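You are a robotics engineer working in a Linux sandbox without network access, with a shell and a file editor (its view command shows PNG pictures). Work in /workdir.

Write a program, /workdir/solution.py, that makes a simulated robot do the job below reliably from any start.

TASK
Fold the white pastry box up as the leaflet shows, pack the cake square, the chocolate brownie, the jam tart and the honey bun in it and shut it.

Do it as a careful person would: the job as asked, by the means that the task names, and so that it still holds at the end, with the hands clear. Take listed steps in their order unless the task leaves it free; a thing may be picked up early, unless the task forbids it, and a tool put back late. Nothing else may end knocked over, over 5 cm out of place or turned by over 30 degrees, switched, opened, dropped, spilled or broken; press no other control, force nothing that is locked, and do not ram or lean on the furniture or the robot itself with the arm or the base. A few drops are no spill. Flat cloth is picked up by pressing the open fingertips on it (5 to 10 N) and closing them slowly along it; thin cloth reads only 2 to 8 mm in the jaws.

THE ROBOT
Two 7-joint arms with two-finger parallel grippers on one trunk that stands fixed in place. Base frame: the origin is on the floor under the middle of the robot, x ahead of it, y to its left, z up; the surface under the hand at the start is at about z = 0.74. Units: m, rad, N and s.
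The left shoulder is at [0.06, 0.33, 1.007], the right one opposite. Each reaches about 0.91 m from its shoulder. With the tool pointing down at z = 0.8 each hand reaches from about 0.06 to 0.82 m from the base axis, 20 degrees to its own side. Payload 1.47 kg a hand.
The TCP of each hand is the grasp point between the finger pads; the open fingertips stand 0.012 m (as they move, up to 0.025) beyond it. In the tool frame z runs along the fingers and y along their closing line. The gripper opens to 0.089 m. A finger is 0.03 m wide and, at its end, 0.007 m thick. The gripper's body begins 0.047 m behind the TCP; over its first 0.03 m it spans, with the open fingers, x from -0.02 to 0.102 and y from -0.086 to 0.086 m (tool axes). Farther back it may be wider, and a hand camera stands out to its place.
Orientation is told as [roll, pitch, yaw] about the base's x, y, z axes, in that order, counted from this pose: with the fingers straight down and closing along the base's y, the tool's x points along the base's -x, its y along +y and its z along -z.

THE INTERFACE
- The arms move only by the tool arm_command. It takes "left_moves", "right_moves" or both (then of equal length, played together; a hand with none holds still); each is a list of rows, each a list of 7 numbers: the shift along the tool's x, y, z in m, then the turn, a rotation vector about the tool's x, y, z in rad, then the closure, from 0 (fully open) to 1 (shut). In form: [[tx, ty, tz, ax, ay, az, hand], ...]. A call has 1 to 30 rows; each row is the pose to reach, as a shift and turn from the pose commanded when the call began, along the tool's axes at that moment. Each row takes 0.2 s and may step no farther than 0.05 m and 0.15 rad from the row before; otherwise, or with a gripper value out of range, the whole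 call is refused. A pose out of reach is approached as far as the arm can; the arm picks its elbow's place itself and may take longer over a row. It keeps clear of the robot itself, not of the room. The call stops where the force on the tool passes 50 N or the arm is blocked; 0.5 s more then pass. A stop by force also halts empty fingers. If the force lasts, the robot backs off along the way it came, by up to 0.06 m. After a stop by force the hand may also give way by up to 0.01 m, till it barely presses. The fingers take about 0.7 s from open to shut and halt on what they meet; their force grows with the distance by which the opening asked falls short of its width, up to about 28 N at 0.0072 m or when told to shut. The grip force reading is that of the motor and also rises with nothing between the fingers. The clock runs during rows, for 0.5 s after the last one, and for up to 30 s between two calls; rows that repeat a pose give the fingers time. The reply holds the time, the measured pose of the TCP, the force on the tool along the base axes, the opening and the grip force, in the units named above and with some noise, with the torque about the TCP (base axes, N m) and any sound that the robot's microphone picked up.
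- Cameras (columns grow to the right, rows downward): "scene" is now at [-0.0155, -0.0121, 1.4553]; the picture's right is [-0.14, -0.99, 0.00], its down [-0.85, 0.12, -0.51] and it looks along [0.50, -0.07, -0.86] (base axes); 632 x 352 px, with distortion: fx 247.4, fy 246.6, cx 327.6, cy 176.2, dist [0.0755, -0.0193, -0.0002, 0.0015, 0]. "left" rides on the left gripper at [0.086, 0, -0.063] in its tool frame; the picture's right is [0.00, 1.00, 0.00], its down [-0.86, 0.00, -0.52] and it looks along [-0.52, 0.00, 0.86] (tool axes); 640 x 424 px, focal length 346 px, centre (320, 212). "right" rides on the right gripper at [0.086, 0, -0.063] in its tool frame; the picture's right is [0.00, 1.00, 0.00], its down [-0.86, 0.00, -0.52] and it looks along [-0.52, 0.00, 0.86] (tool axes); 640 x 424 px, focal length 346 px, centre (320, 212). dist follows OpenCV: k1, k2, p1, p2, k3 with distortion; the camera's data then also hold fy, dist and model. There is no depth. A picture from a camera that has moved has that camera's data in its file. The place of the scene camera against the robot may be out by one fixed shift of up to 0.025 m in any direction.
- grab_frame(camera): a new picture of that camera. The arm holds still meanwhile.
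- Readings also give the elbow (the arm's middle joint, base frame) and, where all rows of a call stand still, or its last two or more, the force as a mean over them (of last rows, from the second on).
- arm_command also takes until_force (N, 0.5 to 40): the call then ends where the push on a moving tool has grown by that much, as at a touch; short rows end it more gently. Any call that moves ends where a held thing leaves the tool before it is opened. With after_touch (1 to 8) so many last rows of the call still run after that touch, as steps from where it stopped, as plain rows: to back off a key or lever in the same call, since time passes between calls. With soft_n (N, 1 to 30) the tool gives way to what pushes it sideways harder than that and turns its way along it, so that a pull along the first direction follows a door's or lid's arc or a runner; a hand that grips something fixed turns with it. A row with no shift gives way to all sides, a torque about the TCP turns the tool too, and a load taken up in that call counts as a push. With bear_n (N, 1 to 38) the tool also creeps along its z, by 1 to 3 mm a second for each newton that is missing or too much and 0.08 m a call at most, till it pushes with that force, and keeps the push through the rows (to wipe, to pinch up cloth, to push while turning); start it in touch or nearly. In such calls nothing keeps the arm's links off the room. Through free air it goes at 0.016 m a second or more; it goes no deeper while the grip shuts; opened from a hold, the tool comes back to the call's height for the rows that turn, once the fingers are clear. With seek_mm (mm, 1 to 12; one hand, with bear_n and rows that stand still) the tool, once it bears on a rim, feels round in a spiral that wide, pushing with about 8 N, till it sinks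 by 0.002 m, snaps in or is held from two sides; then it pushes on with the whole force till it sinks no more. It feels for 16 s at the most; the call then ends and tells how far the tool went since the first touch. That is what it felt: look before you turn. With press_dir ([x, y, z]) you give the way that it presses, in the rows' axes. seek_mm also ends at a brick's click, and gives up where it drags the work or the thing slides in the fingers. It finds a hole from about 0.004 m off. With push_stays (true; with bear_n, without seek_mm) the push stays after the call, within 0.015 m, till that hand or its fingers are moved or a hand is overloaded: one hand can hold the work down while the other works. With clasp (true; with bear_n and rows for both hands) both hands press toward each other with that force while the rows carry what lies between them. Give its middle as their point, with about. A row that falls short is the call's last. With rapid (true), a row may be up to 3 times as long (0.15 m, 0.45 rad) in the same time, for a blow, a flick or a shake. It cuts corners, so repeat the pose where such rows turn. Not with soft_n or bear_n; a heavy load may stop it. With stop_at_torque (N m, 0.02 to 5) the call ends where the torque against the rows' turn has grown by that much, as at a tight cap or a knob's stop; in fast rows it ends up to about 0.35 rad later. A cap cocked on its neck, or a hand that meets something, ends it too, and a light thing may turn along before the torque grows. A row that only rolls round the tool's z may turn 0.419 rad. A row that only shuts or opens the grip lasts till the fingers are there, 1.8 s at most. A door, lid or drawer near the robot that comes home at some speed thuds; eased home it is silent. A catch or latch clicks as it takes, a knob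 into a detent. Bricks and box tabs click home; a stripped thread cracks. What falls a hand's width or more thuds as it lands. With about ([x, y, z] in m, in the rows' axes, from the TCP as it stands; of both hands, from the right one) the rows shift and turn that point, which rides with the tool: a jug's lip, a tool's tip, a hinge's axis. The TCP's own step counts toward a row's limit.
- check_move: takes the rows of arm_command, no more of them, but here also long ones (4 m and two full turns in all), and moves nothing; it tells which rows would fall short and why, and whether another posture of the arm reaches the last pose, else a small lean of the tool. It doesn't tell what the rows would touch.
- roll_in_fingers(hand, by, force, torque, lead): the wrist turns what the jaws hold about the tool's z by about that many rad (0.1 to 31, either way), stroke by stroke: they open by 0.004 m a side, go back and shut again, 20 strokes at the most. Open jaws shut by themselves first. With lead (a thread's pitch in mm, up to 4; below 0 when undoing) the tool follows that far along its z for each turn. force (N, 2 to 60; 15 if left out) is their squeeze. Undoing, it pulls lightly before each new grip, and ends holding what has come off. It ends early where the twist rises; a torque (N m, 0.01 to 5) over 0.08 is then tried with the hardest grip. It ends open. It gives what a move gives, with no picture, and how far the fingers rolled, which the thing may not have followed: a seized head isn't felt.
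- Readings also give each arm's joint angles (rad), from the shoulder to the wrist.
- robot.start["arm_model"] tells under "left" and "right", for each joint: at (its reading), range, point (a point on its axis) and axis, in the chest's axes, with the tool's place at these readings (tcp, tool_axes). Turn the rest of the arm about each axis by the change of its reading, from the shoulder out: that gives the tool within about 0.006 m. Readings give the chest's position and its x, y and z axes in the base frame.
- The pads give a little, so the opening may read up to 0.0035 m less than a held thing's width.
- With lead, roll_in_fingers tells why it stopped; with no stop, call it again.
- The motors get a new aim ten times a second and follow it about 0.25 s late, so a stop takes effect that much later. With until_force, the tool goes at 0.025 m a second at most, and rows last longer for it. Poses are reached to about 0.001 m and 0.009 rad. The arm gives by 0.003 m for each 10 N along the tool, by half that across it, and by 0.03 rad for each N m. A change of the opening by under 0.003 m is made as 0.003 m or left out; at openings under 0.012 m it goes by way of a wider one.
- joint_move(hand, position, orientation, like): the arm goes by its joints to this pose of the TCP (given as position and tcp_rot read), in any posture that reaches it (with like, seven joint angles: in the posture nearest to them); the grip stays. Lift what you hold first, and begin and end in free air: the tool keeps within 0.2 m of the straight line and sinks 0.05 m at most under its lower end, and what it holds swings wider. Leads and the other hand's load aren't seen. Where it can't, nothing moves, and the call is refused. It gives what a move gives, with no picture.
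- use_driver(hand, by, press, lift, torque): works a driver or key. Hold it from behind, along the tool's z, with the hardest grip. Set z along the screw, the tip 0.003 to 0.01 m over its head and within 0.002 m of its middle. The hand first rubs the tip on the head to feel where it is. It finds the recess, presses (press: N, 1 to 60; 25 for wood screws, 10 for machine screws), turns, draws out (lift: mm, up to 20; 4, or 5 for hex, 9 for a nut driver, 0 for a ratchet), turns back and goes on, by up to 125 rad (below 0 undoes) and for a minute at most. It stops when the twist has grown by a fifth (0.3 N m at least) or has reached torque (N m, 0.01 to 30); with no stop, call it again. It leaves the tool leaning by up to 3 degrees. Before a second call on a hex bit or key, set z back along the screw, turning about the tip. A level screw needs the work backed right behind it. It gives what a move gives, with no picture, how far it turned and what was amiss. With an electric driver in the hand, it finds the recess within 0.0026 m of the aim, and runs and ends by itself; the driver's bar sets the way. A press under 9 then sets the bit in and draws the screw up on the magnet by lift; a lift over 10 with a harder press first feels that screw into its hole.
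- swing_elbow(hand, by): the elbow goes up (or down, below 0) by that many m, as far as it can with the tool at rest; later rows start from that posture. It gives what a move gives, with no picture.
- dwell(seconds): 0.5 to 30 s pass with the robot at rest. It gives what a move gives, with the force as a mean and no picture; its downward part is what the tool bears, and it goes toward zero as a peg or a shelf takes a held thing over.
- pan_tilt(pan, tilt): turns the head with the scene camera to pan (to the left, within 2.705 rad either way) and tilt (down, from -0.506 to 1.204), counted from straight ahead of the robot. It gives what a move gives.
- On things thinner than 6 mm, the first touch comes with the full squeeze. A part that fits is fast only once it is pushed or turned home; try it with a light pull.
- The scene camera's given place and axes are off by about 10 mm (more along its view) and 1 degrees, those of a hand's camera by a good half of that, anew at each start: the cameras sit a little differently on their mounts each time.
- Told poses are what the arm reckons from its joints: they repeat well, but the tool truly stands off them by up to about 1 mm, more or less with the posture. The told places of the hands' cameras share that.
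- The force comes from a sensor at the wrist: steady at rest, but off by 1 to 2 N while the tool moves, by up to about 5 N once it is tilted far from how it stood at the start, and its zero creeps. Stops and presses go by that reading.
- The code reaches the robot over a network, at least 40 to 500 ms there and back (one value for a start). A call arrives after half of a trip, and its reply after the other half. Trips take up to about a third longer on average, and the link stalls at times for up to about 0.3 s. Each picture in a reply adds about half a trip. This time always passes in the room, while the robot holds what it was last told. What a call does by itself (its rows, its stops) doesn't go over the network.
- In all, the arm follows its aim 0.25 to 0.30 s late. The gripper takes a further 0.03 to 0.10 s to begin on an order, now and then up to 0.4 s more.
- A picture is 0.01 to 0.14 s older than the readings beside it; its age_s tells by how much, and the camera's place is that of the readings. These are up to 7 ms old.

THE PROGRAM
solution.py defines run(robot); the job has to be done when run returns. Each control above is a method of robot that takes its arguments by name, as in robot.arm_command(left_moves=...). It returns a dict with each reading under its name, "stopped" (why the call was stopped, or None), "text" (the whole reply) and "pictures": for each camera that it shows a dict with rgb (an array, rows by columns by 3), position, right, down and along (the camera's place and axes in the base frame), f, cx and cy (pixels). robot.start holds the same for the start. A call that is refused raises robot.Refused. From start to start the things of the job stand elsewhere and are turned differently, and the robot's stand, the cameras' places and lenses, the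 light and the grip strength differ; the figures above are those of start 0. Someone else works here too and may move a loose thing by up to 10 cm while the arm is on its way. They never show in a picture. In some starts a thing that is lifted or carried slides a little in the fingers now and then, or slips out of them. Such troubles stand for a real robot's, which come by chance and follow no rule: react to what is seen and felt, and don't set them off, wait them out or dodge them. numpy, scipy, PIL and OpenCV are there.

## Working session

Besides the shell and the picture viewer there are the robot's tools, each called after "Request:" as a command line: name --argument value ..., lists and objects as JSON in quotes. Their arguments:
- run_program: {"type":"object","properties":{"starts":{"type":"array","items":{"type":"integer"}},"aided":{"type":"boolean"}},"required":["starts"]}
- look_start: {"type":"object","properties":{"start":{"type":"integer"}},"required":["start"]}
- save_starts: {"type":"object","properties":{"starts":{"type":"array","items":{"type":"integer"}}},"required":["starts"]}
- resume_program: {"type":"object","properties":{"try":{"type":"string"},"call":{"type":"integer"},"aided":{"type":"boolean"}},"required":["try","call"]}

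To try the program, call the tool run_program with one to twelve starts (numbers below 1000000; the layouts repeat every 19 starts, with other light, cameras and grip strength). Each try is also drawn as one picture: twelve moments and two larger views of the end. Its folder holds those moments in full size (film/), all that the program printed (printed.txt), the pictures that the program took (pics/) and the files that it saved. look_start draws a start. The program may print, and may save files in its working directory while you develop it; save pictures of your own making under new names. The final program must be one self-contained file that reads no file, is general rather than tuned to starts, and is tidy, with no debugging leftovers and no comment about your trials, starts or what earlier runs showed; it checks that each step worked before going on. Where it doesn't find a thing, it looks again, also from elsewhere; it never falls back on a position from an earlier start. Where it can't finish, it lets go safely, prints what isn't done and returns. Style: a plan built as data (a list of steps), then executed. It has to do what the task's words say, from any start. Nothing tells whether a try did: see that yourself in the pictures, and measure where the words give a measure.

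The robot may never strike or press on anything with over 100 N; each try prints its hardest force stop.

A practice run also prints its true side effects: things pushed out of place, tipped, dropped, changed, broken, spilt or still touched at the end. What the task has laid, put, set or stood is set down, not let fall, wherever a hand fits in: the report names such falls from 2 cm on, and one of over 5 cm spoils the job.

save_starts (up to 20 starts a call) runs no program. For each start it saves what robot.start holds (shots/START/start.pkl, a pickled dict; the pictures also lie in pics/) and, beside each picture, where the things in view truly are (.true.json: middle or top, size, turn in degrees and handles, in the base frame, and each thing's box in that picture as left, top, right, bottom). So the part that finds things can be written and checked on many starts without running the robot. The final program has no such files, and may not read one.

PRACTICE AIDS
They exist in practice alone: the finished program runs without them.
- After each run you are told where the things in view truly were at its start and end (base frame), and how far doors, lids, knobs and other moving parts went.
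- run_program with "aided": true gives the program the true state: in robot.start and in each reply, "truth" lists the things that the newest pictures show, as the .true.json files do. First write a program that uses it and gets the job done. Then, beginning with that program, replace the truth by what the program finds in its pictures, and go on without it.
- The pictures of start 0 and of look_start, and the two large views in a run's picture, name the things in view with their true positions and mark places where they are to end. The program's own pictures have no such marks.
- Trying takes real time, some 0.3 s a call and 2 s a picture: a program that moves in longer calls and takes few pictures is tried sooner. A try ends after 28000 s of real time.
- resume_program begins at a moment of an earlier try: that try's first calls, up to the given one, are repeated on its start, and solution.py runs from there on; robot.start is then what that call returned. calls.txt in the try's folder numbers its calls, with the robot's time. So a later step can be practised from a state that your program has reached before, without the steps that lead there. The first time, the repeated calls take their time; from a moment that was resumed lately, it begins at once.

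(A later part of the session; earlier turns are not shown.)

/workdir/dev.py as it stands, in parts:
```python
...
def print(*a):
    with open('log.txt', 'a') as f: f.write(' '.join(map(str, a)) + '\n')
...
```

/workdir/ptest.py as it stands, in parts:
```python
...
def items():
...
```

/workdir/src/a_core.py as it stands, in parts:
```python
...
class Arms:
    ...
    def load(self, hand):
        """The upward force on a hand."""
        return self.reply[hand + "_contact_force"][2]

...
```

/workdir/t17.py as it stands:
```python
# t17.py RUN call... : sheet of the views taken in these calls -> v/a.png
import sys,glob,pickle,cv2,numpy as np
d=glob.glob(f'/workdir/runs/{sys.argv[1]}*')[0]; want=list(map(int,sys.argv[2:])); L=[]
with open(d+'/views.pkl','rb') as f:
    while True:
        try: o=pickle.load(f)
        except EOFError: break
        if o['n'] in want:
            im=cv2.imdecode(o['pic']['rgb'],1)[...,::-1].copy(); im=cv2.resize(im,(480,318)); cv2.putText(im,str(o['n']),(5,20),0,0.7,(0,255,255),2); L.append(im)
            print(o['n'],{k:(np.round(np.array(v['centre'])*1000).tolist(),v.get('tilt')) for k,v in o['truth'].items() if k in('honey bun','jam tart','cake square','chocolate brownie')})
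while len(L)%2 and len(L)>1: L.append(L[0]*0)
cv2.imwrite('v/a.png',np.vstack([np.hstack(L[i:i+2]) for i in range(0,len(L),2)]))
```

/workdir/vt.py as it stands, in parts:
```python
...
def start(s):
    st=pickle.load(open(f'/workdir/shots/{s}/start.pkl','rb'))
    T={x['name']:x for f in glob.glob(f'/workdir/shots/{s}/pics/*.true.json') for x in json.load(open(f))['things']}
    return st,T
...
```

```bash
cd /workdir; ./lf 074; W=220 ./lg 074_start36 3; grep -h offset runs/074*/log.txt | awk '{print $2,$3,$4,$5,$6}' | head -40 | paste -sd';' | cut -c1-1200
```

```text
## 074_start20: 0@0 1@11 2@13 3@37 4@49 5@59 6@70 7@81 8@93 9@105 10@113 11@126 12@153 13@161 14@182 15@196 16@212 17@226 18@240 19@261 20@268 end@287
## 074_start23: 0@0 1@11 2@13 3@38 4@50 5@60 6@71 7@82 8@94 9@106 10@114 11@127 12@161 13@169 14@190 15@204 !the chocolate brownie is not in the hand !the chocolate brownie is not seen in the tray 16@264 17@279 18@293 19@309 20@316 !the flap does not go in end@352
## 074_start24: 0@0 1@11 2@13 3@23 4@35 5@45 6@56 7@67 8@79 9@91 10@99 11@112 12@140 13@148 14@169 15@183 !the chocolate brownie is not in the hand 16@206 17@221 18@235 19@249 20@256 end@275
## 074_start25: 0@0 1@11 2@13 3@30 4@43 5@53 6@64 7@75 8@87 9@99 10@107 11@120 12@147 13@155 14@176 !a pose was out of reach 15@191 16@206 17@220 18@235 19@249 20@256 end@275
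## 074_start30: 0@0 1@11 2@13 3@31 4@43 5@53 6@64 7@75 8@87 9@99 10@107 11@120 12@146 13@154 14@175 15@189 16@208 17@224 18@238 19@252 20@259 end@279
## 074_start33: 0@0 1@11 2@13 3@31 4@43 5@53 6@64 7@75 8@87 9@99 10@107 11@120 12@147 13@155 14@176 15@190 16@213 17@227 18@243 19@258 20@265 end@284
## 074_start34: 0@0 1@11 2@13 3@23 4@35 5@45 6@56 7@67 8@79 9@91 10@99 11@112 12@139 13@178 14@199 15@213 16@227 17@241 18@255 19@269 20@276 end@296
## 074_start36: 0@0 1@11 2@13 3@30 !a pose was out of reach FAILED Failed('a pose was out of reach')  !dev end@41
== 3 raise the near side after call 30 t=46.5
   31 raise_near_s:13 L[-96,29,97]F[0,0,0]g80/0 R[17,-151,195]F[0,0,0]g88/0  d[0,-2]-0 
   32 raise_near_s:14 L[-96,30,97]F[0,0,0]g80/0 R[107,-11,105]F[0,1,0]g0/16  d[0,-2]-0 
   33 raise_near_s:14 L[-96,29,97]F[0,0,0]g80/0 R[106,-10,11]F[0,0,0]g0/16  d[0,-2]-0 
   34 raise_near_s:14 L[-96,30,97]F[0,0,0]g80/0 R[107,-11,9]F[-5,-2,19]g0/14  d[0,-2]-0 
   35 raise_near_s:15 L[3,29,169]F[-5,0,1]g25/2.4 R[111,-11,10]F[1,-1,23]g0/14 fs=55 ns=11 bw=25 tilt=58 d[44,-1]-1 
   36 raise_near_s:18 L[-4,29,167]F[-6,1,2]g3/17 R[112,-11,11]F[2,-1,20]g0/14 ns=7 tilt=60 d[46,-1]-1 
   37 raise_near_s:21 L[-76,30,24]F[0,2,4]g3/18 R[89,-176,139]F[0,0,0]g0/16 ns=99 nbe=-5 bw=6 tilt=0 d[2,2]-0 
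   38 raise_near_s:24 L[-64,30,17]F[1,0,3]g3/17 R[90,-176,138]F[0,0,0]g0/16 fs=27 ns=137 nfe=-3 bw=3 d[1,1]-0 
   39 raise_near_s:27 L[-97,30,100]F[0,0,0]g40/0 R[90,-176,138]F[0,0,0]g0/16 ns=74 nfe=-1 nbe=-1 d[1,1]-0 
   40 look_down:4 L[-29,72,160]F[0,0,0]g73/0 R[42,-159,172]F[0,0,0]g60/0  d[1,1]-0 
   41 look_down:4 L[-3,79,183]F[-1,0,0]g84/0 R[24,-154,189]F[0,0,0]g81/0  d[1,1]-0 left hand out of reach, approached as far as the arm can: row 11 (row 11: joint 5, 7 at its end (1 is at the shoulder); short by 0.004 m 
  !! a pose was out of reach
  true  | err 
FAILED Failed('a pose was out of reach') 
  !! dev
== end 41 fs=27 ns=74 bw=4 x=324 y=-180 yaw=0
left [ 0.6 0.8 -3.3];right [-1. 2. -2.4] ;left [-0.7 -0.5 -4.1] ;right [-0.1 1.3 -2. ];left [-2.3 1.2 -3.8] ;right [-1.3 -0. -1.7] ;left [-1.4 -1.3 -0.9] ;right [ 1.4 1.8 -0.2];left [ -0. 1.8 -13.3];right [-2.7 -1.3 -6.5] ;left [-2.1 0.4 -0.8] ;left [-2. -0.7 -2.5] ;right [-1.9 0.4 -2.2] ;left [-1.8 1.1 -3.5] ;left [-1.8 -0. -3.5] ;left [ 0.3 0.6 -12.1];right [-1.6 -1.3 -5.6] ;left [-1.4 -0.7 1.4] ;left [-2.2 1.3 -4.1] ;right [-0.9 -0.1 -2.2] ;right [-0.9 0.3 1.9] ;left [ -0.8 1.9 -12.1];right [-2.4 -0.7 -6.7] ;left [-2.1 0.5 0.2] ;left [ 0.2 -0. -2.1];left [-2.1 -0.1 -3.5] ;left [ 0.9 -0.5 1.8];left [-0.9 -0.6 -2.2] ;left [-0.9 -1.1 1.7] ;left [ 1.1 1.2 -1.2];left [ -0.8 1.5 -11.6];right [-2.2 -1.9 -6.1] ;left [ 0.2 1.3 -2.9];right [-0.8 -0.8 -2.2] ;left [ 0.3 1.2 -3.;right [-1.4 0.1 -1.6] ;left [ -0.7 1.4 -14.4];right [-2. -0.6 -6.7] ;right [-1.2 0.3 1.6] ;left [-2.4 -0.1 -4.1] 
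```

```bash
cd /workdir && grep -h 'out of reach,' runs/074_start36/log.txt runs/074_start25/log.txt | cut -c1-420; W=190 ./lg 074_start25 14; W=190 ./lg 074_start34 12 | cut -c1-190 | head -24
```

```text
   41 look_down:4 L[-3,79,183]F[-1,0,0]g84/0 R[24,-154,189]F[0,0,0]g81/0  d[1,1]-0 left hand out of reach, approached as far as the arm can: row 11 (row 11: joint 5, 7 at its end (1 is at the shoulder); short by 0.004 m and 0.14 rad)
   185 square_wings:22 L[1,-160,3]F[-3,7,20]g0/23 R[-78,-240,42]F[0,0,1]g0/22 nw=104 d[0,-10]-0 right hand out of reach, approached as far as the arm can: row 5 (row 5: the arm would meet the robot's body; short by 0.01 m and 0.0 rad)
== 14 square the wings after call 176 t=396.5
   177 square_wings:13 L[-1,-140,112]F[0,-1,0]g0/23 R[70,-280,190]F[0,0,1]g0/23 bw=26 d[0,-2]-0 
   178 square_wings:14 L[0,-159,5]F[0,-1,0]g0/23 R[70,-280,190]F[0,0,1]g0/23 bw=22 tilt=21 d[0,-8]-0 
   179 square_wings:15 L[0,-160,3]F[-5,8,20]g0/22 R[69,-279,190]F[0,0,1]g0/23  d[0,-10]-0 
   180 square_wings:18 L[0,-160,3]F[-4,8,19]g0/23 R[117,-241,103]F[0,0,1]g0/23  d[0,-10]-0 
   181 square_wings:19 L[0,-160,3]F[-4,7,20]g0/22 R[49,-241,13]F[1,0,9]g0/22 fw=172 d[0,-10]-0 
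   182 square_wings:22 L[0,-160,3]F[-4,8,20]g0/23 R[90,-241,117]F[0,0,1]g0/23 fw=92 d[0,-10]-0 
   183 square_wings:18 L[0,-160,3]F[-5,6,19]g0/23 R[-118,-241,102]F[0,1,1]g0/23  d[0,-10]-0 
   184 square_wings:19 L[1,-160,3]F[-3,6,20]g0/22 R[-48,-241,13]F[-5,4,14]g0/22 nw=172 d[0,-10]-0 
   185 square_wings:22 L[1,-160,3]F[-3,7,20]g0/23 R[-78,-240,42]F[0,0,1]g0/22 nw=104 d[0,-10]-0 right hand out of reach, approached as far as the arm can: row 5 (row 5: the arm would meet th
  !! a pose was out of reach
   186 let_go:7 L[1,-154,137]F[1,-1,0]g0/22 R[-77,-241,41]F[0,0,1]g0/22 nw=100 d[0,-9]+1 
   187 let_go:7 L[1,-155,138]F[0,-1,0]g0/22 R[-80,-247,149]F[0,0,1]g0/23 nw=97 tilt=0 d[-1,-3]+1 
   188 look_down:4 L[0,83,193]F[0,-1,0]g88/0 R[10,-144,280]F[0,0,1]g89/0  d[-1,-3]+1 
  true fs=90 ns=91 ffe=90 nfe=90 fw=89 wt=91 iw=88 fw=92 nw=97 flap=64 x=348 y=-54 yaw=1 | err ffe=16.0 nfe=12.9 fw=-5.5 nw=-5.8 y=1.8
== 12 raise the back wall after call 139 t=283.1
   140 crease_back_:4 L[-42,329,200]F[0,0,0]g0/21 R[13,-155,191]F[0,0,1]g89/0  d[0,-1]+0 
   offset left [-2.  -0.9  0.3]
   141 pitch_tray:3 L[-42,330,200]F[0,0,0]g0/22 R[82,6,89]F[0,0,-2]g40/0  d[0,-1]+0 
   142 pitch_tray:4 L[-42,330,200]F[0,0,0]g0/22 R[82,5,24]F[0,0,-2]g3/24  d[1,-1]+0 
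   143 pitch_tray:7 L[-42,330,200]F[0,0,0]g0/22 R[81,-77,96]F[0,0,1]g0/20  d[-10,-42]+4 stopped in row 15 (right hand): the held thing left the tool; 
   144 pitch_tray:7 L[-42,330,200]F[0,0,0]g0/22 R[82,-119,92]F[0,0,1]g0/20  d[-10,-42]+4 
   145 pitch_tray:8 L[-42,330,200]F[0,0,0]g0/22 R[82,5,93]F[0,0,-2]g40/0  d[-51,-49]+20 
   146 look_down:4 L[-4,85,193]F[0,0,0]g88/0 R[16,-141,299]F[0,0,1]g87/0  d[-51,-49]+20 
  true fs=90 ns=91 ffe=90 nfe=90 fbe=90 nbe=91 fw=89 wt=94 iw=85 bw=3 x=330 y=-228 yaw=18 | err nfe=10.8 wt=-4.7 iw=4.6 y=2.2
   149 fold_near_ba:1 L[91,108,193]F[0,0,0]g88/0 R[46,-221,106]F[0,0,0]g0/22  d[-1,-2]-0 
   150 fold_near_ba:1 L[91,108,193]F[0,0,0]g88/0 R[45,-220,12]F[1,0,0]g0/22  d[-1,-2]-0 
   151 fold_near_ba:1 L[91,108,193]F[0,0,0]g88/0 R[45,-221,9]F[-5,4,18]g0/21 lid=0 tilt=2 d[-1,-2]-0 
   152 fold_ear:19 L[-103,-144,84]F[0,0,0]g0/22 R[45,-221,9]F[-6,4,21]g0/21  d[-1,-2]-0 
   offset left [ 0.8  2.3 -0.8]
   153 fold_ear:20 L[-54,-151,24]F[0,0,0]g0/22 R[45,-221,9]F[-5,4,20]g0/21  d[-1,-2]-0 
   154 fold_ear:22 L[-79,-74,25]F[5,-4,0]g8/27 R[45,-221,9]F[-5,4,19]g0/21 nbe=172 bw=-1 d[-1,-2]-0 
   155 fold_ear:24 L[-87,-129,84]F[0,0,0]g58/0 R[45,-221,9]F[-6,4,21]g0/21 nbe=96 d[-1,-2]-0 
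   156 fold_near_ba:3 L[-87,-129,84]F[0,0,0]g58/0 R[45,-221,102]F[1,0,0]g0/22  d[-1,-2]-0 
   157 look_down:4 L[25,78,193]F[0,0,0]g88/0 R[-38,-150,197]F[0,0,1]g89/0  d[-1,-2]-0 
  true fs=90 ffe=90 nfe=90 fbe=90 nbe=96 fw=89 wt=94 iw=86 x=330 y=-228 yaw=18 | err nfe=11.1 nbe=-4.3 wt=-4.5 iw=4.4 y=2.1
   160 fold_far_bac:1 L[-1,21,106]F[0,0,0]g0/22 R[-38,-149,197]F[0,0,1]g89/0  d[-1,-2]-0 
   161 fold_far_bac:1 L[-1,21,12]F[0,0,0]g0/22 R[-38,-149,197]F[0,0,1]g89/0  d[-1,-2]-0 
   162 fold_far_bac:1 L[-1,19,8]F[-1,7,20]g0/22 R[-38,-149,197]F[0,0,1]g89/0  d[-1,-4]-0 
```

```bash
cd /workdir && ./lg 074_start23 15 | sed -E 's/ R\[[^]]*\]F\[[^]]*\]g[0-9.\/]*//' | cut -c1-150; W=170 ./lg 074_start23 20 | head -24;  ./lg 074_start24 15 | sed -E 's/ R\[[^]]*\]F\[[^]]*\]g[0-9.\/]*//' | cut -c1-150
```

```text
== 15 pack the chocolate brownie after call 204 t=434.0
   205 hover:3 L[99,328,91]F[0,0,0]g60/0  d[0,0]+0 
   offset left [-1.4 -0.7  1.4]
   207 hover:3 L[100,331,38]F[0,0,0]g60/0  d[0,0]+0 
   209 pack:10 L[100,331,8]F[0,0,0]g54/0  d[0,0]+0 
   210 pack:12 L[100,331,8]F[0,0,0]g44/0  d[0,0]+0 
   211 pack:12 L[101,331,8]F[0,0,0]g40/2.7  d[0,0]+0 stopped in row 3 (left hand): the held thing left the tool; 
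   212 pack:12 L[100,330,9]F[0,0,0]g38/2.5  d[0,0]+0 
   213 carry:6 L[100,330,40]F[0,0,-1]g38/2.3  d[0,0]+0 
  held [-2.1  1.2] true [-0.4 -1.1  2.9] F 2.3
   215 carry:8 L[-4,74,72]F[0,0,0]g38/0  d[0,-1]+0 stopped in row 12 (left hand): the held thing left the tool; 
  !! the chocolate brownie is not in the hand
   217 let_go:7 L[-5,74,160]F[0,0,-1]g60/0  d[0,-1]+0 
   218 hover:3 L[101,330,91]F[0,0,0]g60/0  d[0,-1]+0 
   220 hover:14 L[101,330,102]F[0,0,0]g60/0  d[0,-1]+0 
   221 list_pastrie:5 L[-46,303,292]F[0,0,-1]g89/0  d[0,-1]+0 
   223 hover:3 L[13,118,91]F[0,0,0]g60/0  d[0,-1]+0 
   225 hover:3 L[16,115,38]F[0,0,0]g60/0  d[0,-1]+0 
   227 hover:14 L[15,116,100]F[0,0,-1]g60/0  d[0,-1]+0 
   228 list_pastrie:5 L[-46,302,292]F[0,0,-1]g89/0  d[0,-1]+0 
   230 hover:3 L[13,118,91]F[0,0,0]g60/0  d[0,-1]+0 
   232 hover:3 L[12,120,37]F[0,0,0]g60/0  d[0,-1]+0 
   234 hover:14 L[12,120,100]F[0,0,0]g60/0  d[0,-1]+0 
   235 list_pastrie:5 L[-47,301,293]F[0,0,0]g88/0  d[0,-1]+0 
   237 hover:3 L[12,119,89]F[0,0,0]g60/0  d[0,-1]+0 
   239 hover:3 L[15,116,38]F[0,0,0]g60/0  d[0,-1]+0 
   241 hover:14 L[15,116,100]F[0,0,0]g60/0  d[0,-1]+0 
   242 list_pastrie:5 L[-46,302,293]F[0,0,-1]g89/0  d[0,-1]+0 
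   244 hover:3 L[12,119,90]F[0,0,0]g60/0  d[0,-1]+0 
   246 hover:3 L[12,119,38]F[-1,0,0]g60/0  d[0,-1]+0 
   248 hover:14 L[12,120,100]F[0,0,0]g60/0  d[0,-1]+0 
   249 list_pastrie:5 L[-45,303,293]F[0,0,-1]g89/0  d[0,-1]+0 
  !! the chocolate brownie is not seen in the tray
   251 hover:3 L[11,118,89]F[0,0,0]g60/0  d[0,-1]+0 
   253 hover:3 L[16,117,37]F[0,1,0]g60/0  d[0,-1]+0 
   255 pack:10 L[10,119,7]F[0,0,0]g54/0  d[0,-1]+0 
   256 pack:12 L[10,119,7]F[0,0,0]g43/2.8  d[0,-1]+0 
   257 carry:6 L[10,120,71]F[0,0,-1]g43/2.3  d[0,-1]+0 
  held [0.3 2.7] true [-0.7  0.6  3.8] F 2.3
   259 carry:8 L[-45,-24,71]F[0,0,-1]g43/2.6  d[0,-1]+0 
  held [2.7 3. ] true [1.  0.2 3.9] F 2.6
   261 carry:13 L[-45,-23,12]F[0,0,-1]g43/2.5  d[0,-1]+0 
   262 carry:14 L[-45,-24,99]F[0,0,0]g54/0  d[0,-1]+0 
   263 look_into_tr:2 L[0,36,222]F[0,1,0]g89/0  d[0,-1]+0 
  tray {'wnie': (array([-44., -22.]), array([-44., -21.]))}
== 20 shut the lid after call 316 t=582.5
   317 shut_lid:28 L[0,105,130]F[0,0,-1]g0/16 R[0,-315,140]F[1,1,1]g0/18  d[0,1]+0 
   318 shut_lid:29 L[0,92,38]F[0,1,-1]g0/16 R[0,-316,141]F[1,1,1]g0/18  d[0,1]+0 
   319 shut_lid:30 L[0,92,38]F[0,1,-1]g0/16 R[1,-110,81]F[3,1,2]g85/0 bw=86 lid=7 d[0,2]+0 
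   320 shut_lid:33 L[0,93,38]F[0,2,-1]g0/16 R[0,-67,82]F[4,-1,2]g86/0 bw=90 lid=27 tilt=2 d[0,1]+0 
   321 lower:1 L[0,92,38]F[1,2,-1]g0/16 R[0,-55,60]F[2,0,2]g85/0.7 lid=59 tilt=0 d[0,2]+0 
   322 shut_lid:35 L[-1,125,84]F[0,0,-1]g0/16 R[0,-55,60]F[2,1,2]g86/1.2  d[0,2]+0 
   323 lower:1 L[0,124,84]F[0,0,-1]g0/16 R[1,-52,55]F[1,1,2]g86/0 lid=67 d[1,5]+0 
   324 shut_lid:37 L[0,70,82]F[1,3,-1]g0/16 R[1,-52,57]F[1,-1,4]g86/1.5 flap=113 d[1,5]+0 
   325 lower:1 L[0,75,64]F[0,2,-2]g0/16 R[1,-49,50]F[1,0,6]g87/2.5 bw=87 lid=78 flap=108 d[1,5]+0 
   326 shut_lid:39 L[-1,115,125]F[0,0,-1]g0/16 R[1,-49,49]F[1,0,4]g86/1.3 flap=89 d[1,5]+0 
   327 lower:1 L[-1,115,125]F[0,0,-1]g0/16 R[1,-45,50]F[-4,-1,21]g89/11  d[1,5]+0 
  !! the flap does not go in
   328 let_go:7 L[-1,126,207]F[0,0,-1]g0/16 R[2,-45,50]F[-4,-1,21]g89/12  d[1,5]+0 
   329 let_go:7 L[-1,126,207]F[0,0,-1]g0/16 R[1,-49,152]F[0,1,1]g89/0  d[1,9]-1 
   330 look_down:4 L[0,84,194]F[0,0,-1]g88/0 R[10,-144,283]F[1,1,1]g89/0  d[1,9]-1 
  true ns=90 ffe=90 nfe=90 fw=89 wt=90 iw=89 lid=80 fw=91 nw=92 flap=89 x=421 y=8 yaw=-1 | err nfe=15.5 nw=-5.1 flap=-24.3
   334 shut_lid:28 L[0,105,130]F[0,1,-1]g0/18 R[0,-156,279]F[1,1,1]g0/18  d[0,1]-0 
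   335 shut_lid:29 L[-1,92,38]F[0,1,-1]g0/18 R[0,-155,279]F[1,1,1]g0/18 lid=71 flap=82 d[0,1]-0 
   336 shut_lid:30 L[-1,92,38]F[0,0,-1]g0/18 R[-1,-110,79]F[3,1,2]g85/0 bw=57 lid=52 d[0,1]+1 
   337 shut_lid:33 L[-1,93,38]F[1,2,-2]g0/18 R[-1,-67,80]F[3,0,2]g86/1.1 bw=87 lid=50 d[0,2]-0 
   338 lower:1 L[-1,92,38]F[0,1,-1]g0/18 R[-1,-55,58]F[2,1,2]g85/0 lid=64 flap=64 d[0,1]-0 
   339 shut_lid:35 L[0,125,84]F[0,1,-1]g0/18 R[-1,-55,58]F[2,1,2]g85/0.4  d[0,1]-0 
   340 lower:1 L[0,125,84]F[0,1,-1]g0/18 R[-1,-51,54]F[1,1,2]g85/0.9 bw=89 lid=71 d[0,1]-0 
== 15 pack the chocolate brownie after call 183 t=469.6
   184 hover:3 L[101,229,90]F[0,0,0]g60/0  d[0,-1]-0 
   offset left [-2.1  0.5  0.2]
   186 hover:3 L[103,230,38]F[0,0,0]g60/0  d[0,-1]-0 
   188 pack:10 L[103,230,7]F[0,0,0]g54/0  d[0,-1]-0 
   189 pack:12 L[103,230,8]F[0,0,0]g44/1.5  d[0,-1]-0 
   190 carry:6 L[102,230,39]F[0,0,0]g44/0.7  d[0,-1]-0 
  !! the chocolate brownie is not in the hand
   192 let_go:7 L[102,230,150]F[0,0,0]g66/0  d[0,-1]-0 
   193 hover:3 L[103,229,91]F[0,0,0]g60/0  d[0,-1]-0 
   195 hover:3 L[109,228,39]F[0,0,0]g60/0  d[0,-1]-0 
   197 pack:10 L[110,229,7]F[0,0,0]g54/0  d[0,-1]-0 
   198 pack:12 L[109,229,9]F[0,0,0]g45/1.1  d[0,-1]-0 
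   199 carry:6 L[109,229,40]F[0,-1,-1]g45/1.3  d[0,-1]-0 
  held [ 0.3 -1.2] true [-0.9 -1.7  3.2] F 1.3
   201 carry:8 L[-44,-23,71]F[0,0,0]g45/1.1  d[0,-1]-0 
  held [-1.2  0.9] true [-1.   0.1  3.1] F 1.1
   203 carry:13 L[-43,-22,12]F[0,0,0]g45/1.1  d[0,-1]-0 
   204 carry:14 L[-43,-23,98]F[0,0,0]g54/0  d[0,-1]-0 
   205 look_into_tr:2 L[0,35,223]F[0,0,0]g89/0  d[0,-1]-0 
  tray {'wnie': (array([-45., -20.]), array([-45., -19.]))}
```

```bash
cd /workdir && python3 t17.py 074_start23 222 224 226 233 && cat > t21.py <<'E'
import sys,glob,pickle
d=glob.glob(f'/workdir/runs/{sys.argv[1]}*')[0]; last={}
with open(d+'/views.pkl','rb') as f:
    while True:
        try: o=pickle.load(f)
        except EOFError: break
        for k,v in o['all'].items():
            if 'leaflet' in k or 'shirt' in k:
                c=(v['centre'],v['yaw'])
                if last.get(k)!=c: print(o['n'],o['tag'],k,c); last[k]=c
E
python3 t21.py 074_start25; head -c 600 runs/074_start36/calls.txt; tail -3 runs/074_start36/calls.txt | cut -c1-300; python3 - <<'E'
import pickle,numpy as np
with open('/workdir/runs/074_start36/views.pkl','rb') as f:
    while True:
        try: o=pickle.load(f)
        except EOFError: break
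        print(o['n'],o['tag'],np.round(o['reply']['left_joint angles'],2))
E
```

```text
222 {'cake square': ([411.0, 146.0, 752.0], 0), 'chocolate brownie': ([434.0, -31.0, 751.0], 0), 'jam tart': ([329.0, 177.0, 750.0], 0), 'honey bun': ([257.0, 83.0, 752.0], 0)}
224 {'cake square': ([411.0, 146.0, 752.0], 0), 'chocolate brownie': ([434.0, -31.0, 751.0], 0), 'jam tart': ([329.0, 177.0, 750.0], 0), 'honey bun': ([257.0, 83.0, 752.0], 0)}
226 {'cake square': ([411.0, 146.0, 752.0], 0), 'chocolate brownie': ([434.0, -31.0, 751.0], 0), 'jam tart': ([329.0, 177.0, 750.0], 0), 'honey bun': ([257.0, 83.0, 752.0], 0)}
233 {'cake square': ([411.0, 146.0, 752.0], 0), 'chocolate brownie': ([434.0, -31.0, 751.0], 0), 'jam tart': ([329.0, 177.0, 750.0], 0), 'honey bun': ([257.0, 83.0, 752.0], 0)}
1 0 t-shirt leaflet ([0.689, 0.4, 0.873], -90.0)
1 0 folded yellow t-shirt ([0.36, 0.501, 0.77], -89.0)
1 0 box leaflet ([0.599, -0.194, 0.873], -98.0)
1 0 folded pink t-shirt ([0.366, 0.506, 0.75], -91.0)
42 3 box leaflet ([0.602, -0.194, 0.873], -97.0)
1 0.1 s grab_frame
2 8.0 s arm_command
3 9.3 s arm_command
4 9.5 s grab_frame
5 9.8 s grab_frame
6 12.8 s arm_command
7 12.9 s grab_frame
8 13.2 s grab_frame
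9 16.5 s arm_command
10 16.6 s grab_frame
11 16.9 s grab_frame
12 20.1 s arm_command
13 20.5 s grab_frame
14 24.2 s arm_command
15 24.4 s grab_frame
16 24.7 s grab_frame
17 27.0 s arm_command
18 28.5 s arm_command
19 32.8 s arm_command
20 35.1 s arm_command
21 36.6 s arm_command
22 36.8 s grab_frame
23 37.1 s grab_frame
24 38.8 s arm_command
25 40.3 s arm_command
26 43.6 s arm_command
27 45.2 s arm_command
28 46.5 s arm_command
29 46.7 s 39 70.0 s arm_command
40 77.4 s arm_command
41 80.3 s arm_command
1 0 [ 0.68 -0.31 -0.26  2.1  -0.08  1.35 -2.69]
4 0 [ 0.39 -0.07  0.5   2.14  0.04  1.07  2.43]
5 0 [ 0.39 -0.07  0.5   2.14  0.04  1.07  2.43]
7 0 [ 0.4   0.39  0.57  1.62 -0.22  1.2   1.01]
8 0 [ 0.4   0.39  0.57  1.62 -0.22  1.2   1.01]
10 0 [ 0.23 -0.13  0.65  2.25  0.54  0.72 -1.04]
11 0 [ 0.23 -0.13  0.65  2.25  0.54  0.72 -1.04]
13 1 [ 0.08 -0.52  0.17  2.37  0.55  1.23 -1.51]
15 2 [ 0.25  0.    0.57  2.22  0.5   0.65 -1.11]
16 2 [ 0.25  0.    0.57  2.22  0.5   0.65 -1.11]
22 2 [ 0.3  -0.08  0.62  2.31  0.56  0.61 -1.07]
23 2 [ 0.3  -0.08  0.62  2.31  0.56  0.61 -1.07]
29 2 [ 0.23 -0.09  0.69  2.32  0.58  0.61 -1.07]
30 2 [ 0.23 -0.09  0.69  2.32  0.58  0.61 -1.07]
```

View /workdir/v/a.png

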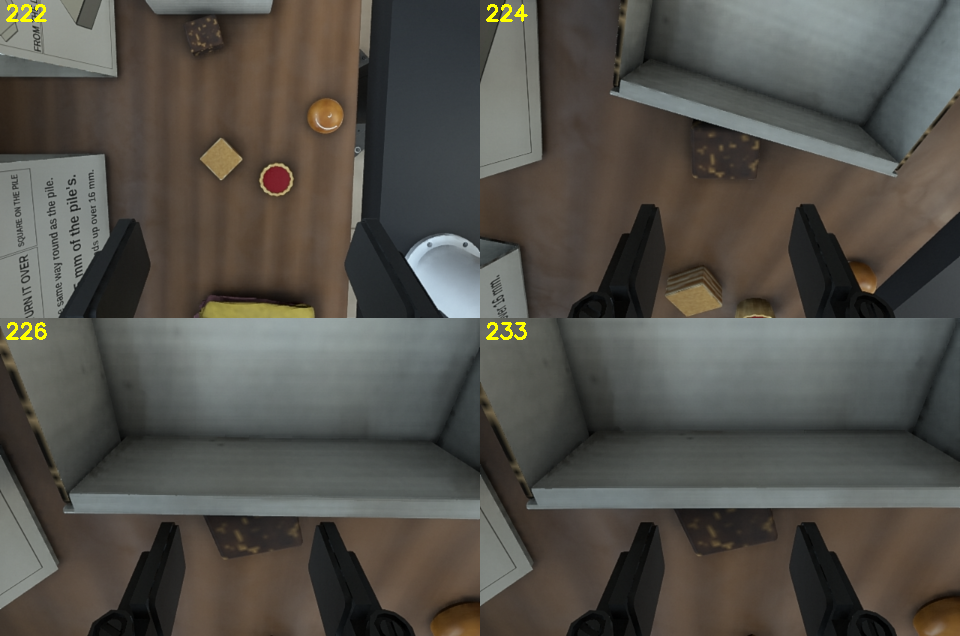

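```bash
cd /workdir && W=170 ./lg 074_start25 3; python3 t21.py 066_start6; python3 t21.py 059_start7 | tail -2; python3 t21.py 058_start16 | tail -2;  for s in 20 23 24 30 33 34; do python3 t21.py 074_start$s | awk '$1>13'; done; sed -n '/^def clearance/,/^def /p' geom.py
```

```text
== 3 raise the near side after call 30 t=43.8
   31 raise_near_s:13 L[-96,30,97]F[0,0,0]g79/0 R[16,-154,193]F[0,0,0]g89/0  d[1,-2]+0 
   32 raise_near_s:14 L[-96,30,98]F[0,0,0]g79/0 R[107,-13,105]F[0,0,0]g0/23  d[1,-2]+0 
   33 raise_near_s:14 L[-96,30,97]F[0,0,0]g79/0 R[107,-12,12]F[0,0,0]g0/23  d[1,-2]+0 
   34 raise_near_s:14 L[-96,30,98]F[0,-1,0]g79/0 R[108,-11,9]F[-6,-3,20]g0/22  d[1,-2]+0 
   35 raise_near_s:15 L[3,30,168]F[-6,1,1]g25/2.4 R[114,-11,11]F[0,-3,24]g0/22 fs=52 ns=11 bw=21 tilt=57 d[44,0]-2 
   36 raise_near_s:18 L[-2,30,167]F[-3,0,0]g3/25 R[114,-11,12]F[0,-2,20]g0/22 ns=7 tilt=59 d[47,0]-2 
   37 raise_near_s:21 L[-76,30,24]F[0,0,0]g3/25 R[91,-176,137]F[0,0,0]g0/23 ns=98 nbe=-2 bw=3 tilt=1 d[3,1]+0 
   38 raise_near_s:24 L[-64,30,16]F[1,0,0]g3/25 R[91,-177,137]F[0,0,0]g0/23 fs=25 ns=137 nfe=-3 d[4,0]+0 
   39 raise_near_s:27 L[-97,31,101]F[0,0,0]g40/0 R[91,-177,137]F[0,0,0]g0/22 ns=75 nfe=-1 nbe=-1 d[1,1]-1 
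   40 look_down:4 L[4,84,194]F[0,0,0]g89/0 R[15,-154,194]F[0,0,0]g89/0  d[1,1]-1 
  true ns=75 bw=3 x=326 y=-57 yaw=-1 | err y=2.1
1 0 folded yellow t-shirt ([0.36, 0.501, 0.77], -89.0)
1 0 folded pink t-shirt ([0.366, 0.506, 0.75], -91.0)
1 0 box leaflet ([0.599, -0.194, 0.873], -98.0)
1 0 t-shirt leaflet ([0.689, 0.4, 0.873], -90.0)
42 3 box leaflet ([0.601, -0.194, 0.873], -97.0)
218 17 t-shirt leaflet ([0.789, 0.25, 0.873], -90.0)
232 18 folded pink t-shirt ([0.466, 0.357, 0.75], -91.0)
227 16 folded yellow t-shirt ([0.36, 0.351, 0.77], -89.0)
227 16 folded pink t-shirt ([0.366, 0.357, 0.75], -91.0)
58 4 box leaflet ([0.701, -0.24, 0.873], -86.0)
198 15 folded yellow t-shirt ([0.41, 0.401, 0.77], -89.0)
200 15 folded pink t-shirt ([0.416, 0.406, 0.75], -91.0)
228 17 t-shirt leaflet ([0.739, 0.3, 0.873], -90.0)
281 17 folded yellow t-shirt ([0.36, 0.451, 0.77], -89.0)
283 17 folded pink t-shirt ([0.366, 0.457, 0.75], -91.0)
229 16 folded yellow t-shirt ([0.46, 0.351, 0.77], -89.0)
231 16 folded pink t-shirt ([0.466, 0.357, 0.75], -91.0)
243 17 t-shirt leaflet ([0.789, 0.25, 0.873], -90.0)
def clearance(K,q,aim,rows,leaf):
    n=len(next(iter(rows.values()))); w={}; q=dict(q)
    def keep(k,v,i):
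        if v<w.get(k,(1e9,))[0]: w[k]=(v,i)
    arm={h:arm_balls(K[h],q[h]) for h in HANDS}
    for i in range(n):
        P={h:rows[h][i] if h in rows else aim[h] for h in HANDS}; H={h:hand_balls(P[h]) for h in HANDS}
        for h in rows:
            q[h],e=K[h].ik(P[h],q[h]); arm[h]=arm_balls(K[h],q[h]); keep('ik'+h[0],20-e*1e4,i)
            keep('tab'+h[0],10+1000*(H[h][0][:,2]-H[h][1]-0.74)[[2,3,4,5,8,9,10,11,15,16]].min(),i)
            if leaf: keep('leaf'+h[0],min(leaf_gap(H[h],leaf),leaf_gap(arm[h],leaf)),i)
        keep('hh',bapart(H['left'],H['right']),i)
        keep('Lh-Ra',bapart(H['left'],arm['right']),i); keep('Rh-La',bapart(H['right'],arm['left']),i); keep('aa',bapart(arm['left'],arm['right']),i)
    return q,' '.join(f'{k}={v:.0f}@{i+1}/{n}' for k,(v,i) in w.items() if v<(12 if k!='hh' else -4))
def leaflet():
```

```bash
cd /workdir && python3 - <<'E'
import pickle,numpy as np
with open('/workdir/runs/074_start25/views.pkl','rb') as f:
    while True:
        try: o=pickle.load(f)
        except EOFError: break
        v=o['truth'].get('box leaflet')
        if v and o['n']<60: print(o['n'],o['tag'],o['cam'],v)
E
W=150 ./lg 074_start25 2; LIM=25 OMP_NUM_THREADS=1 timeout 280 python3 sim.py 6 | cut -c1-1500
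```

```text
1 0 scene {'name': 'box leaflet', 'centre': [0.599, -0.194, 0.873], 'size': [0.42, 0.193, 0.265], 'yaw': -98.0, 'tilt': 0, 'foot_top_z': [0.74, 1.005]}
7 0 left {'name': 'box leaflet', 'centre': [0.599, -0.194, 0.873], 'size': [0.42, 0.193, 0.265], 'yaw': -98.0, 'tilt': 0, 'foot_top_z': [0.74, 1.005]}
8 0 right {'name': 'box leaflet', 'centre': [0.599, -0.194, 0.873], 'size': [0.42, 0.193, 0.265], 'yaw': -98.0, 'tilt': 0, 'foot_top_z': [0.74, 1.005]}
13 1 left {'name': 'box leaflet', 'centre': [0.599, -0.194, 0.873], 'size': [0.42, 0.193, 0.265], 'yaw': -98.0, 'tilt': 0, 'foot_top_z': [0.74, 1.005]}
== 2 slide the blank to the table's edge after call 13 t=20.1
   14 look_down:4 L[6,85,195]F[0,0,0]g89/0 R[36,-151,194]F[0,0,0]g89/0  d[1,-2]+0 
  true x=318 y=-4 yaw=-5 | err y=2.8
   17 drag_to_edge:15 L[35,60,100]F[0,0,0]g0/22 R[35,-220,100]F[0,0,0]g0/23  d[0,-3]+0 
   18 drag_to_edge:16 L[34,60,7]F[0,0,0]g0/22 R[35,-220,7]F[0,0,0]g0/23  d[0,-3]+0 
   19 drag_to_edge:17 L[40,-14,3]F[0,2,6]g0/22 R[76,-291,3]F[-2,0,5]g0/22  d[15,-59]+4 
   20 drag_to_edge:18 L[39,-12,97]F[0,0,0]g0/22 R[77,-290,99]F[0,0,0]g0/23  d[15,-59]+4 
   21 look_down:4 L[9,84,192]F[0,0,0]g89/0 R[17,-154,194]F[0,0,0]g89/0  d[6,-2]-2 
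  true x=328 y=-61 yaw=-1 | err y=2.0
   24 drag_to_edge:15 L[35,60,98]F[0,0,0]g0/23 R[36,-219,100]F[0,0,0]g0/22  d[0,-2]-0 
   offset left [ 0.2 -0.  -2.1]
   25 drag_to_edge:16 L[35,61,6]F[0,0,0]g0/22 R[36,-219,6]F[0,0,0]g0/22  d[0,-2]-0 
   26 drag_to_edge:17 L[28,60,3]F[3,1,6]g0/21 R[36,-218,3]F[-2,-2,6]g0/22  d[-2,-2]-0 
   27 drag_to_edge:18 L[23,61,97]F[0,0,0]g0/23 R[35,-219,99]F[0,0,0]g0/23  d[-2,-1]+1 
   28 look_down:4 L[6,84,190]F[0,0,0]g89/0 R[17,-154,194]F[0,0,0]g89/0  d[4,-1]-0 
   offset left [-2.1 -0.1 -3.5]
  true x=326 y=-60 yaw=0 | err y=1.5
## 6 edge 205 box 318,-4 work y -60 pack 345,-60 leaf 0.503 calls,rows [195, 1673]
   4.raise_far_:21 leafr=12@7/27 ; 14.square_win:22 ikr=-40@5/9 ; 15.pack:10 leafl=3@1/3 ; 15.pack:12 leafl=10@1/3 
```

```bash
cd /workdir && python3 - <<'E'
import pickle,numpy as np,glob
np.set_printoptions(precision=2,suppress=True,linewidth=200)
E={"left": [0.4, 0.0, 0.4, 2.2, 0.4, 0.7, -1.1], "right": [0.5, -0.6, -0.6, 2.4, -0.1, 1.2, -1.5]}
Q={'left':[], 'right':[]}
for d in glob.glob('/workdir/runs/07[24]*'):
  with open(d+'/views.pkl','rb') as f:
    while True:
        try: o=pickle.load(f)
        except EOFError: break
        if o['tag'].isdigit() and 2<=int(o['tag'])<=14 or o['tag'] in('19','20'):
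            Q[o['cam']].append(np.array(o['reply'][o['cam']+'_joint angles'])-E[o['cam']])
for h in Q:
    q=np.array(Q[h]); print(h,len(q)); print(np.percentile(q,[0,5,50,95,100],axis=0))
st=pickle.load(open('/workdir/shots/0/start.pkl','rb'))
print([j['range'] for j in st['arm_model']['left']['joints']] if 'joints' in st['arm_model']['left'] else st['arm_model']['left'].keys())
E
grep -c joint_move runs/074*/calls.txt
```

```text
left 260
[[-0.68 -0.53 -1.03 -0.44 -0.45 -0.14 -0.53]
 [-0.37 -0.37 -0.63 -0.2  -0.15 -0.13 -0.39]
 [ 0.14  0.02 -0.2   0.02  0.1  -0.05 -0.01]
 [ 0.58  0.23  0.49  0.36  0.24  0.13  0.23]
 [ 0.69  0.4   0.68  0.45  0.33  0.23  0.43]]
right 260
[[-0.68 -0.35 -0.56 -0.33 -0.2  -0.3  -0.61]
 [-0.46 -0.2  -0.43 -0.19 -0.08 -0.16 -0.48]
 [-0.    0.07  0.02  0.09  0.28 -0.06 -0.19]
 [ 0.4   0.34  0.41  0.28  0.51  0.13  0.17]
 [ 0.48  0.69  0.47  0.33  0.64  0.28  0.3 ]]
dict_keys(['at', 'range', 'point', 'axis', 'slides', 'tcp', 'tool_axes'])
runs/074_start20/calls.txt:1
runs/074_start23/calls.txt:4
runs/074_start24/calls.txt:2
runs/074_start25/calls.txt:4
runs/074_start30/calls.txt:3
runs/074_start33/calls.txt:3
runs/074_start34/calls.txt:2
runs/074_start36/calls.txt:0
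```

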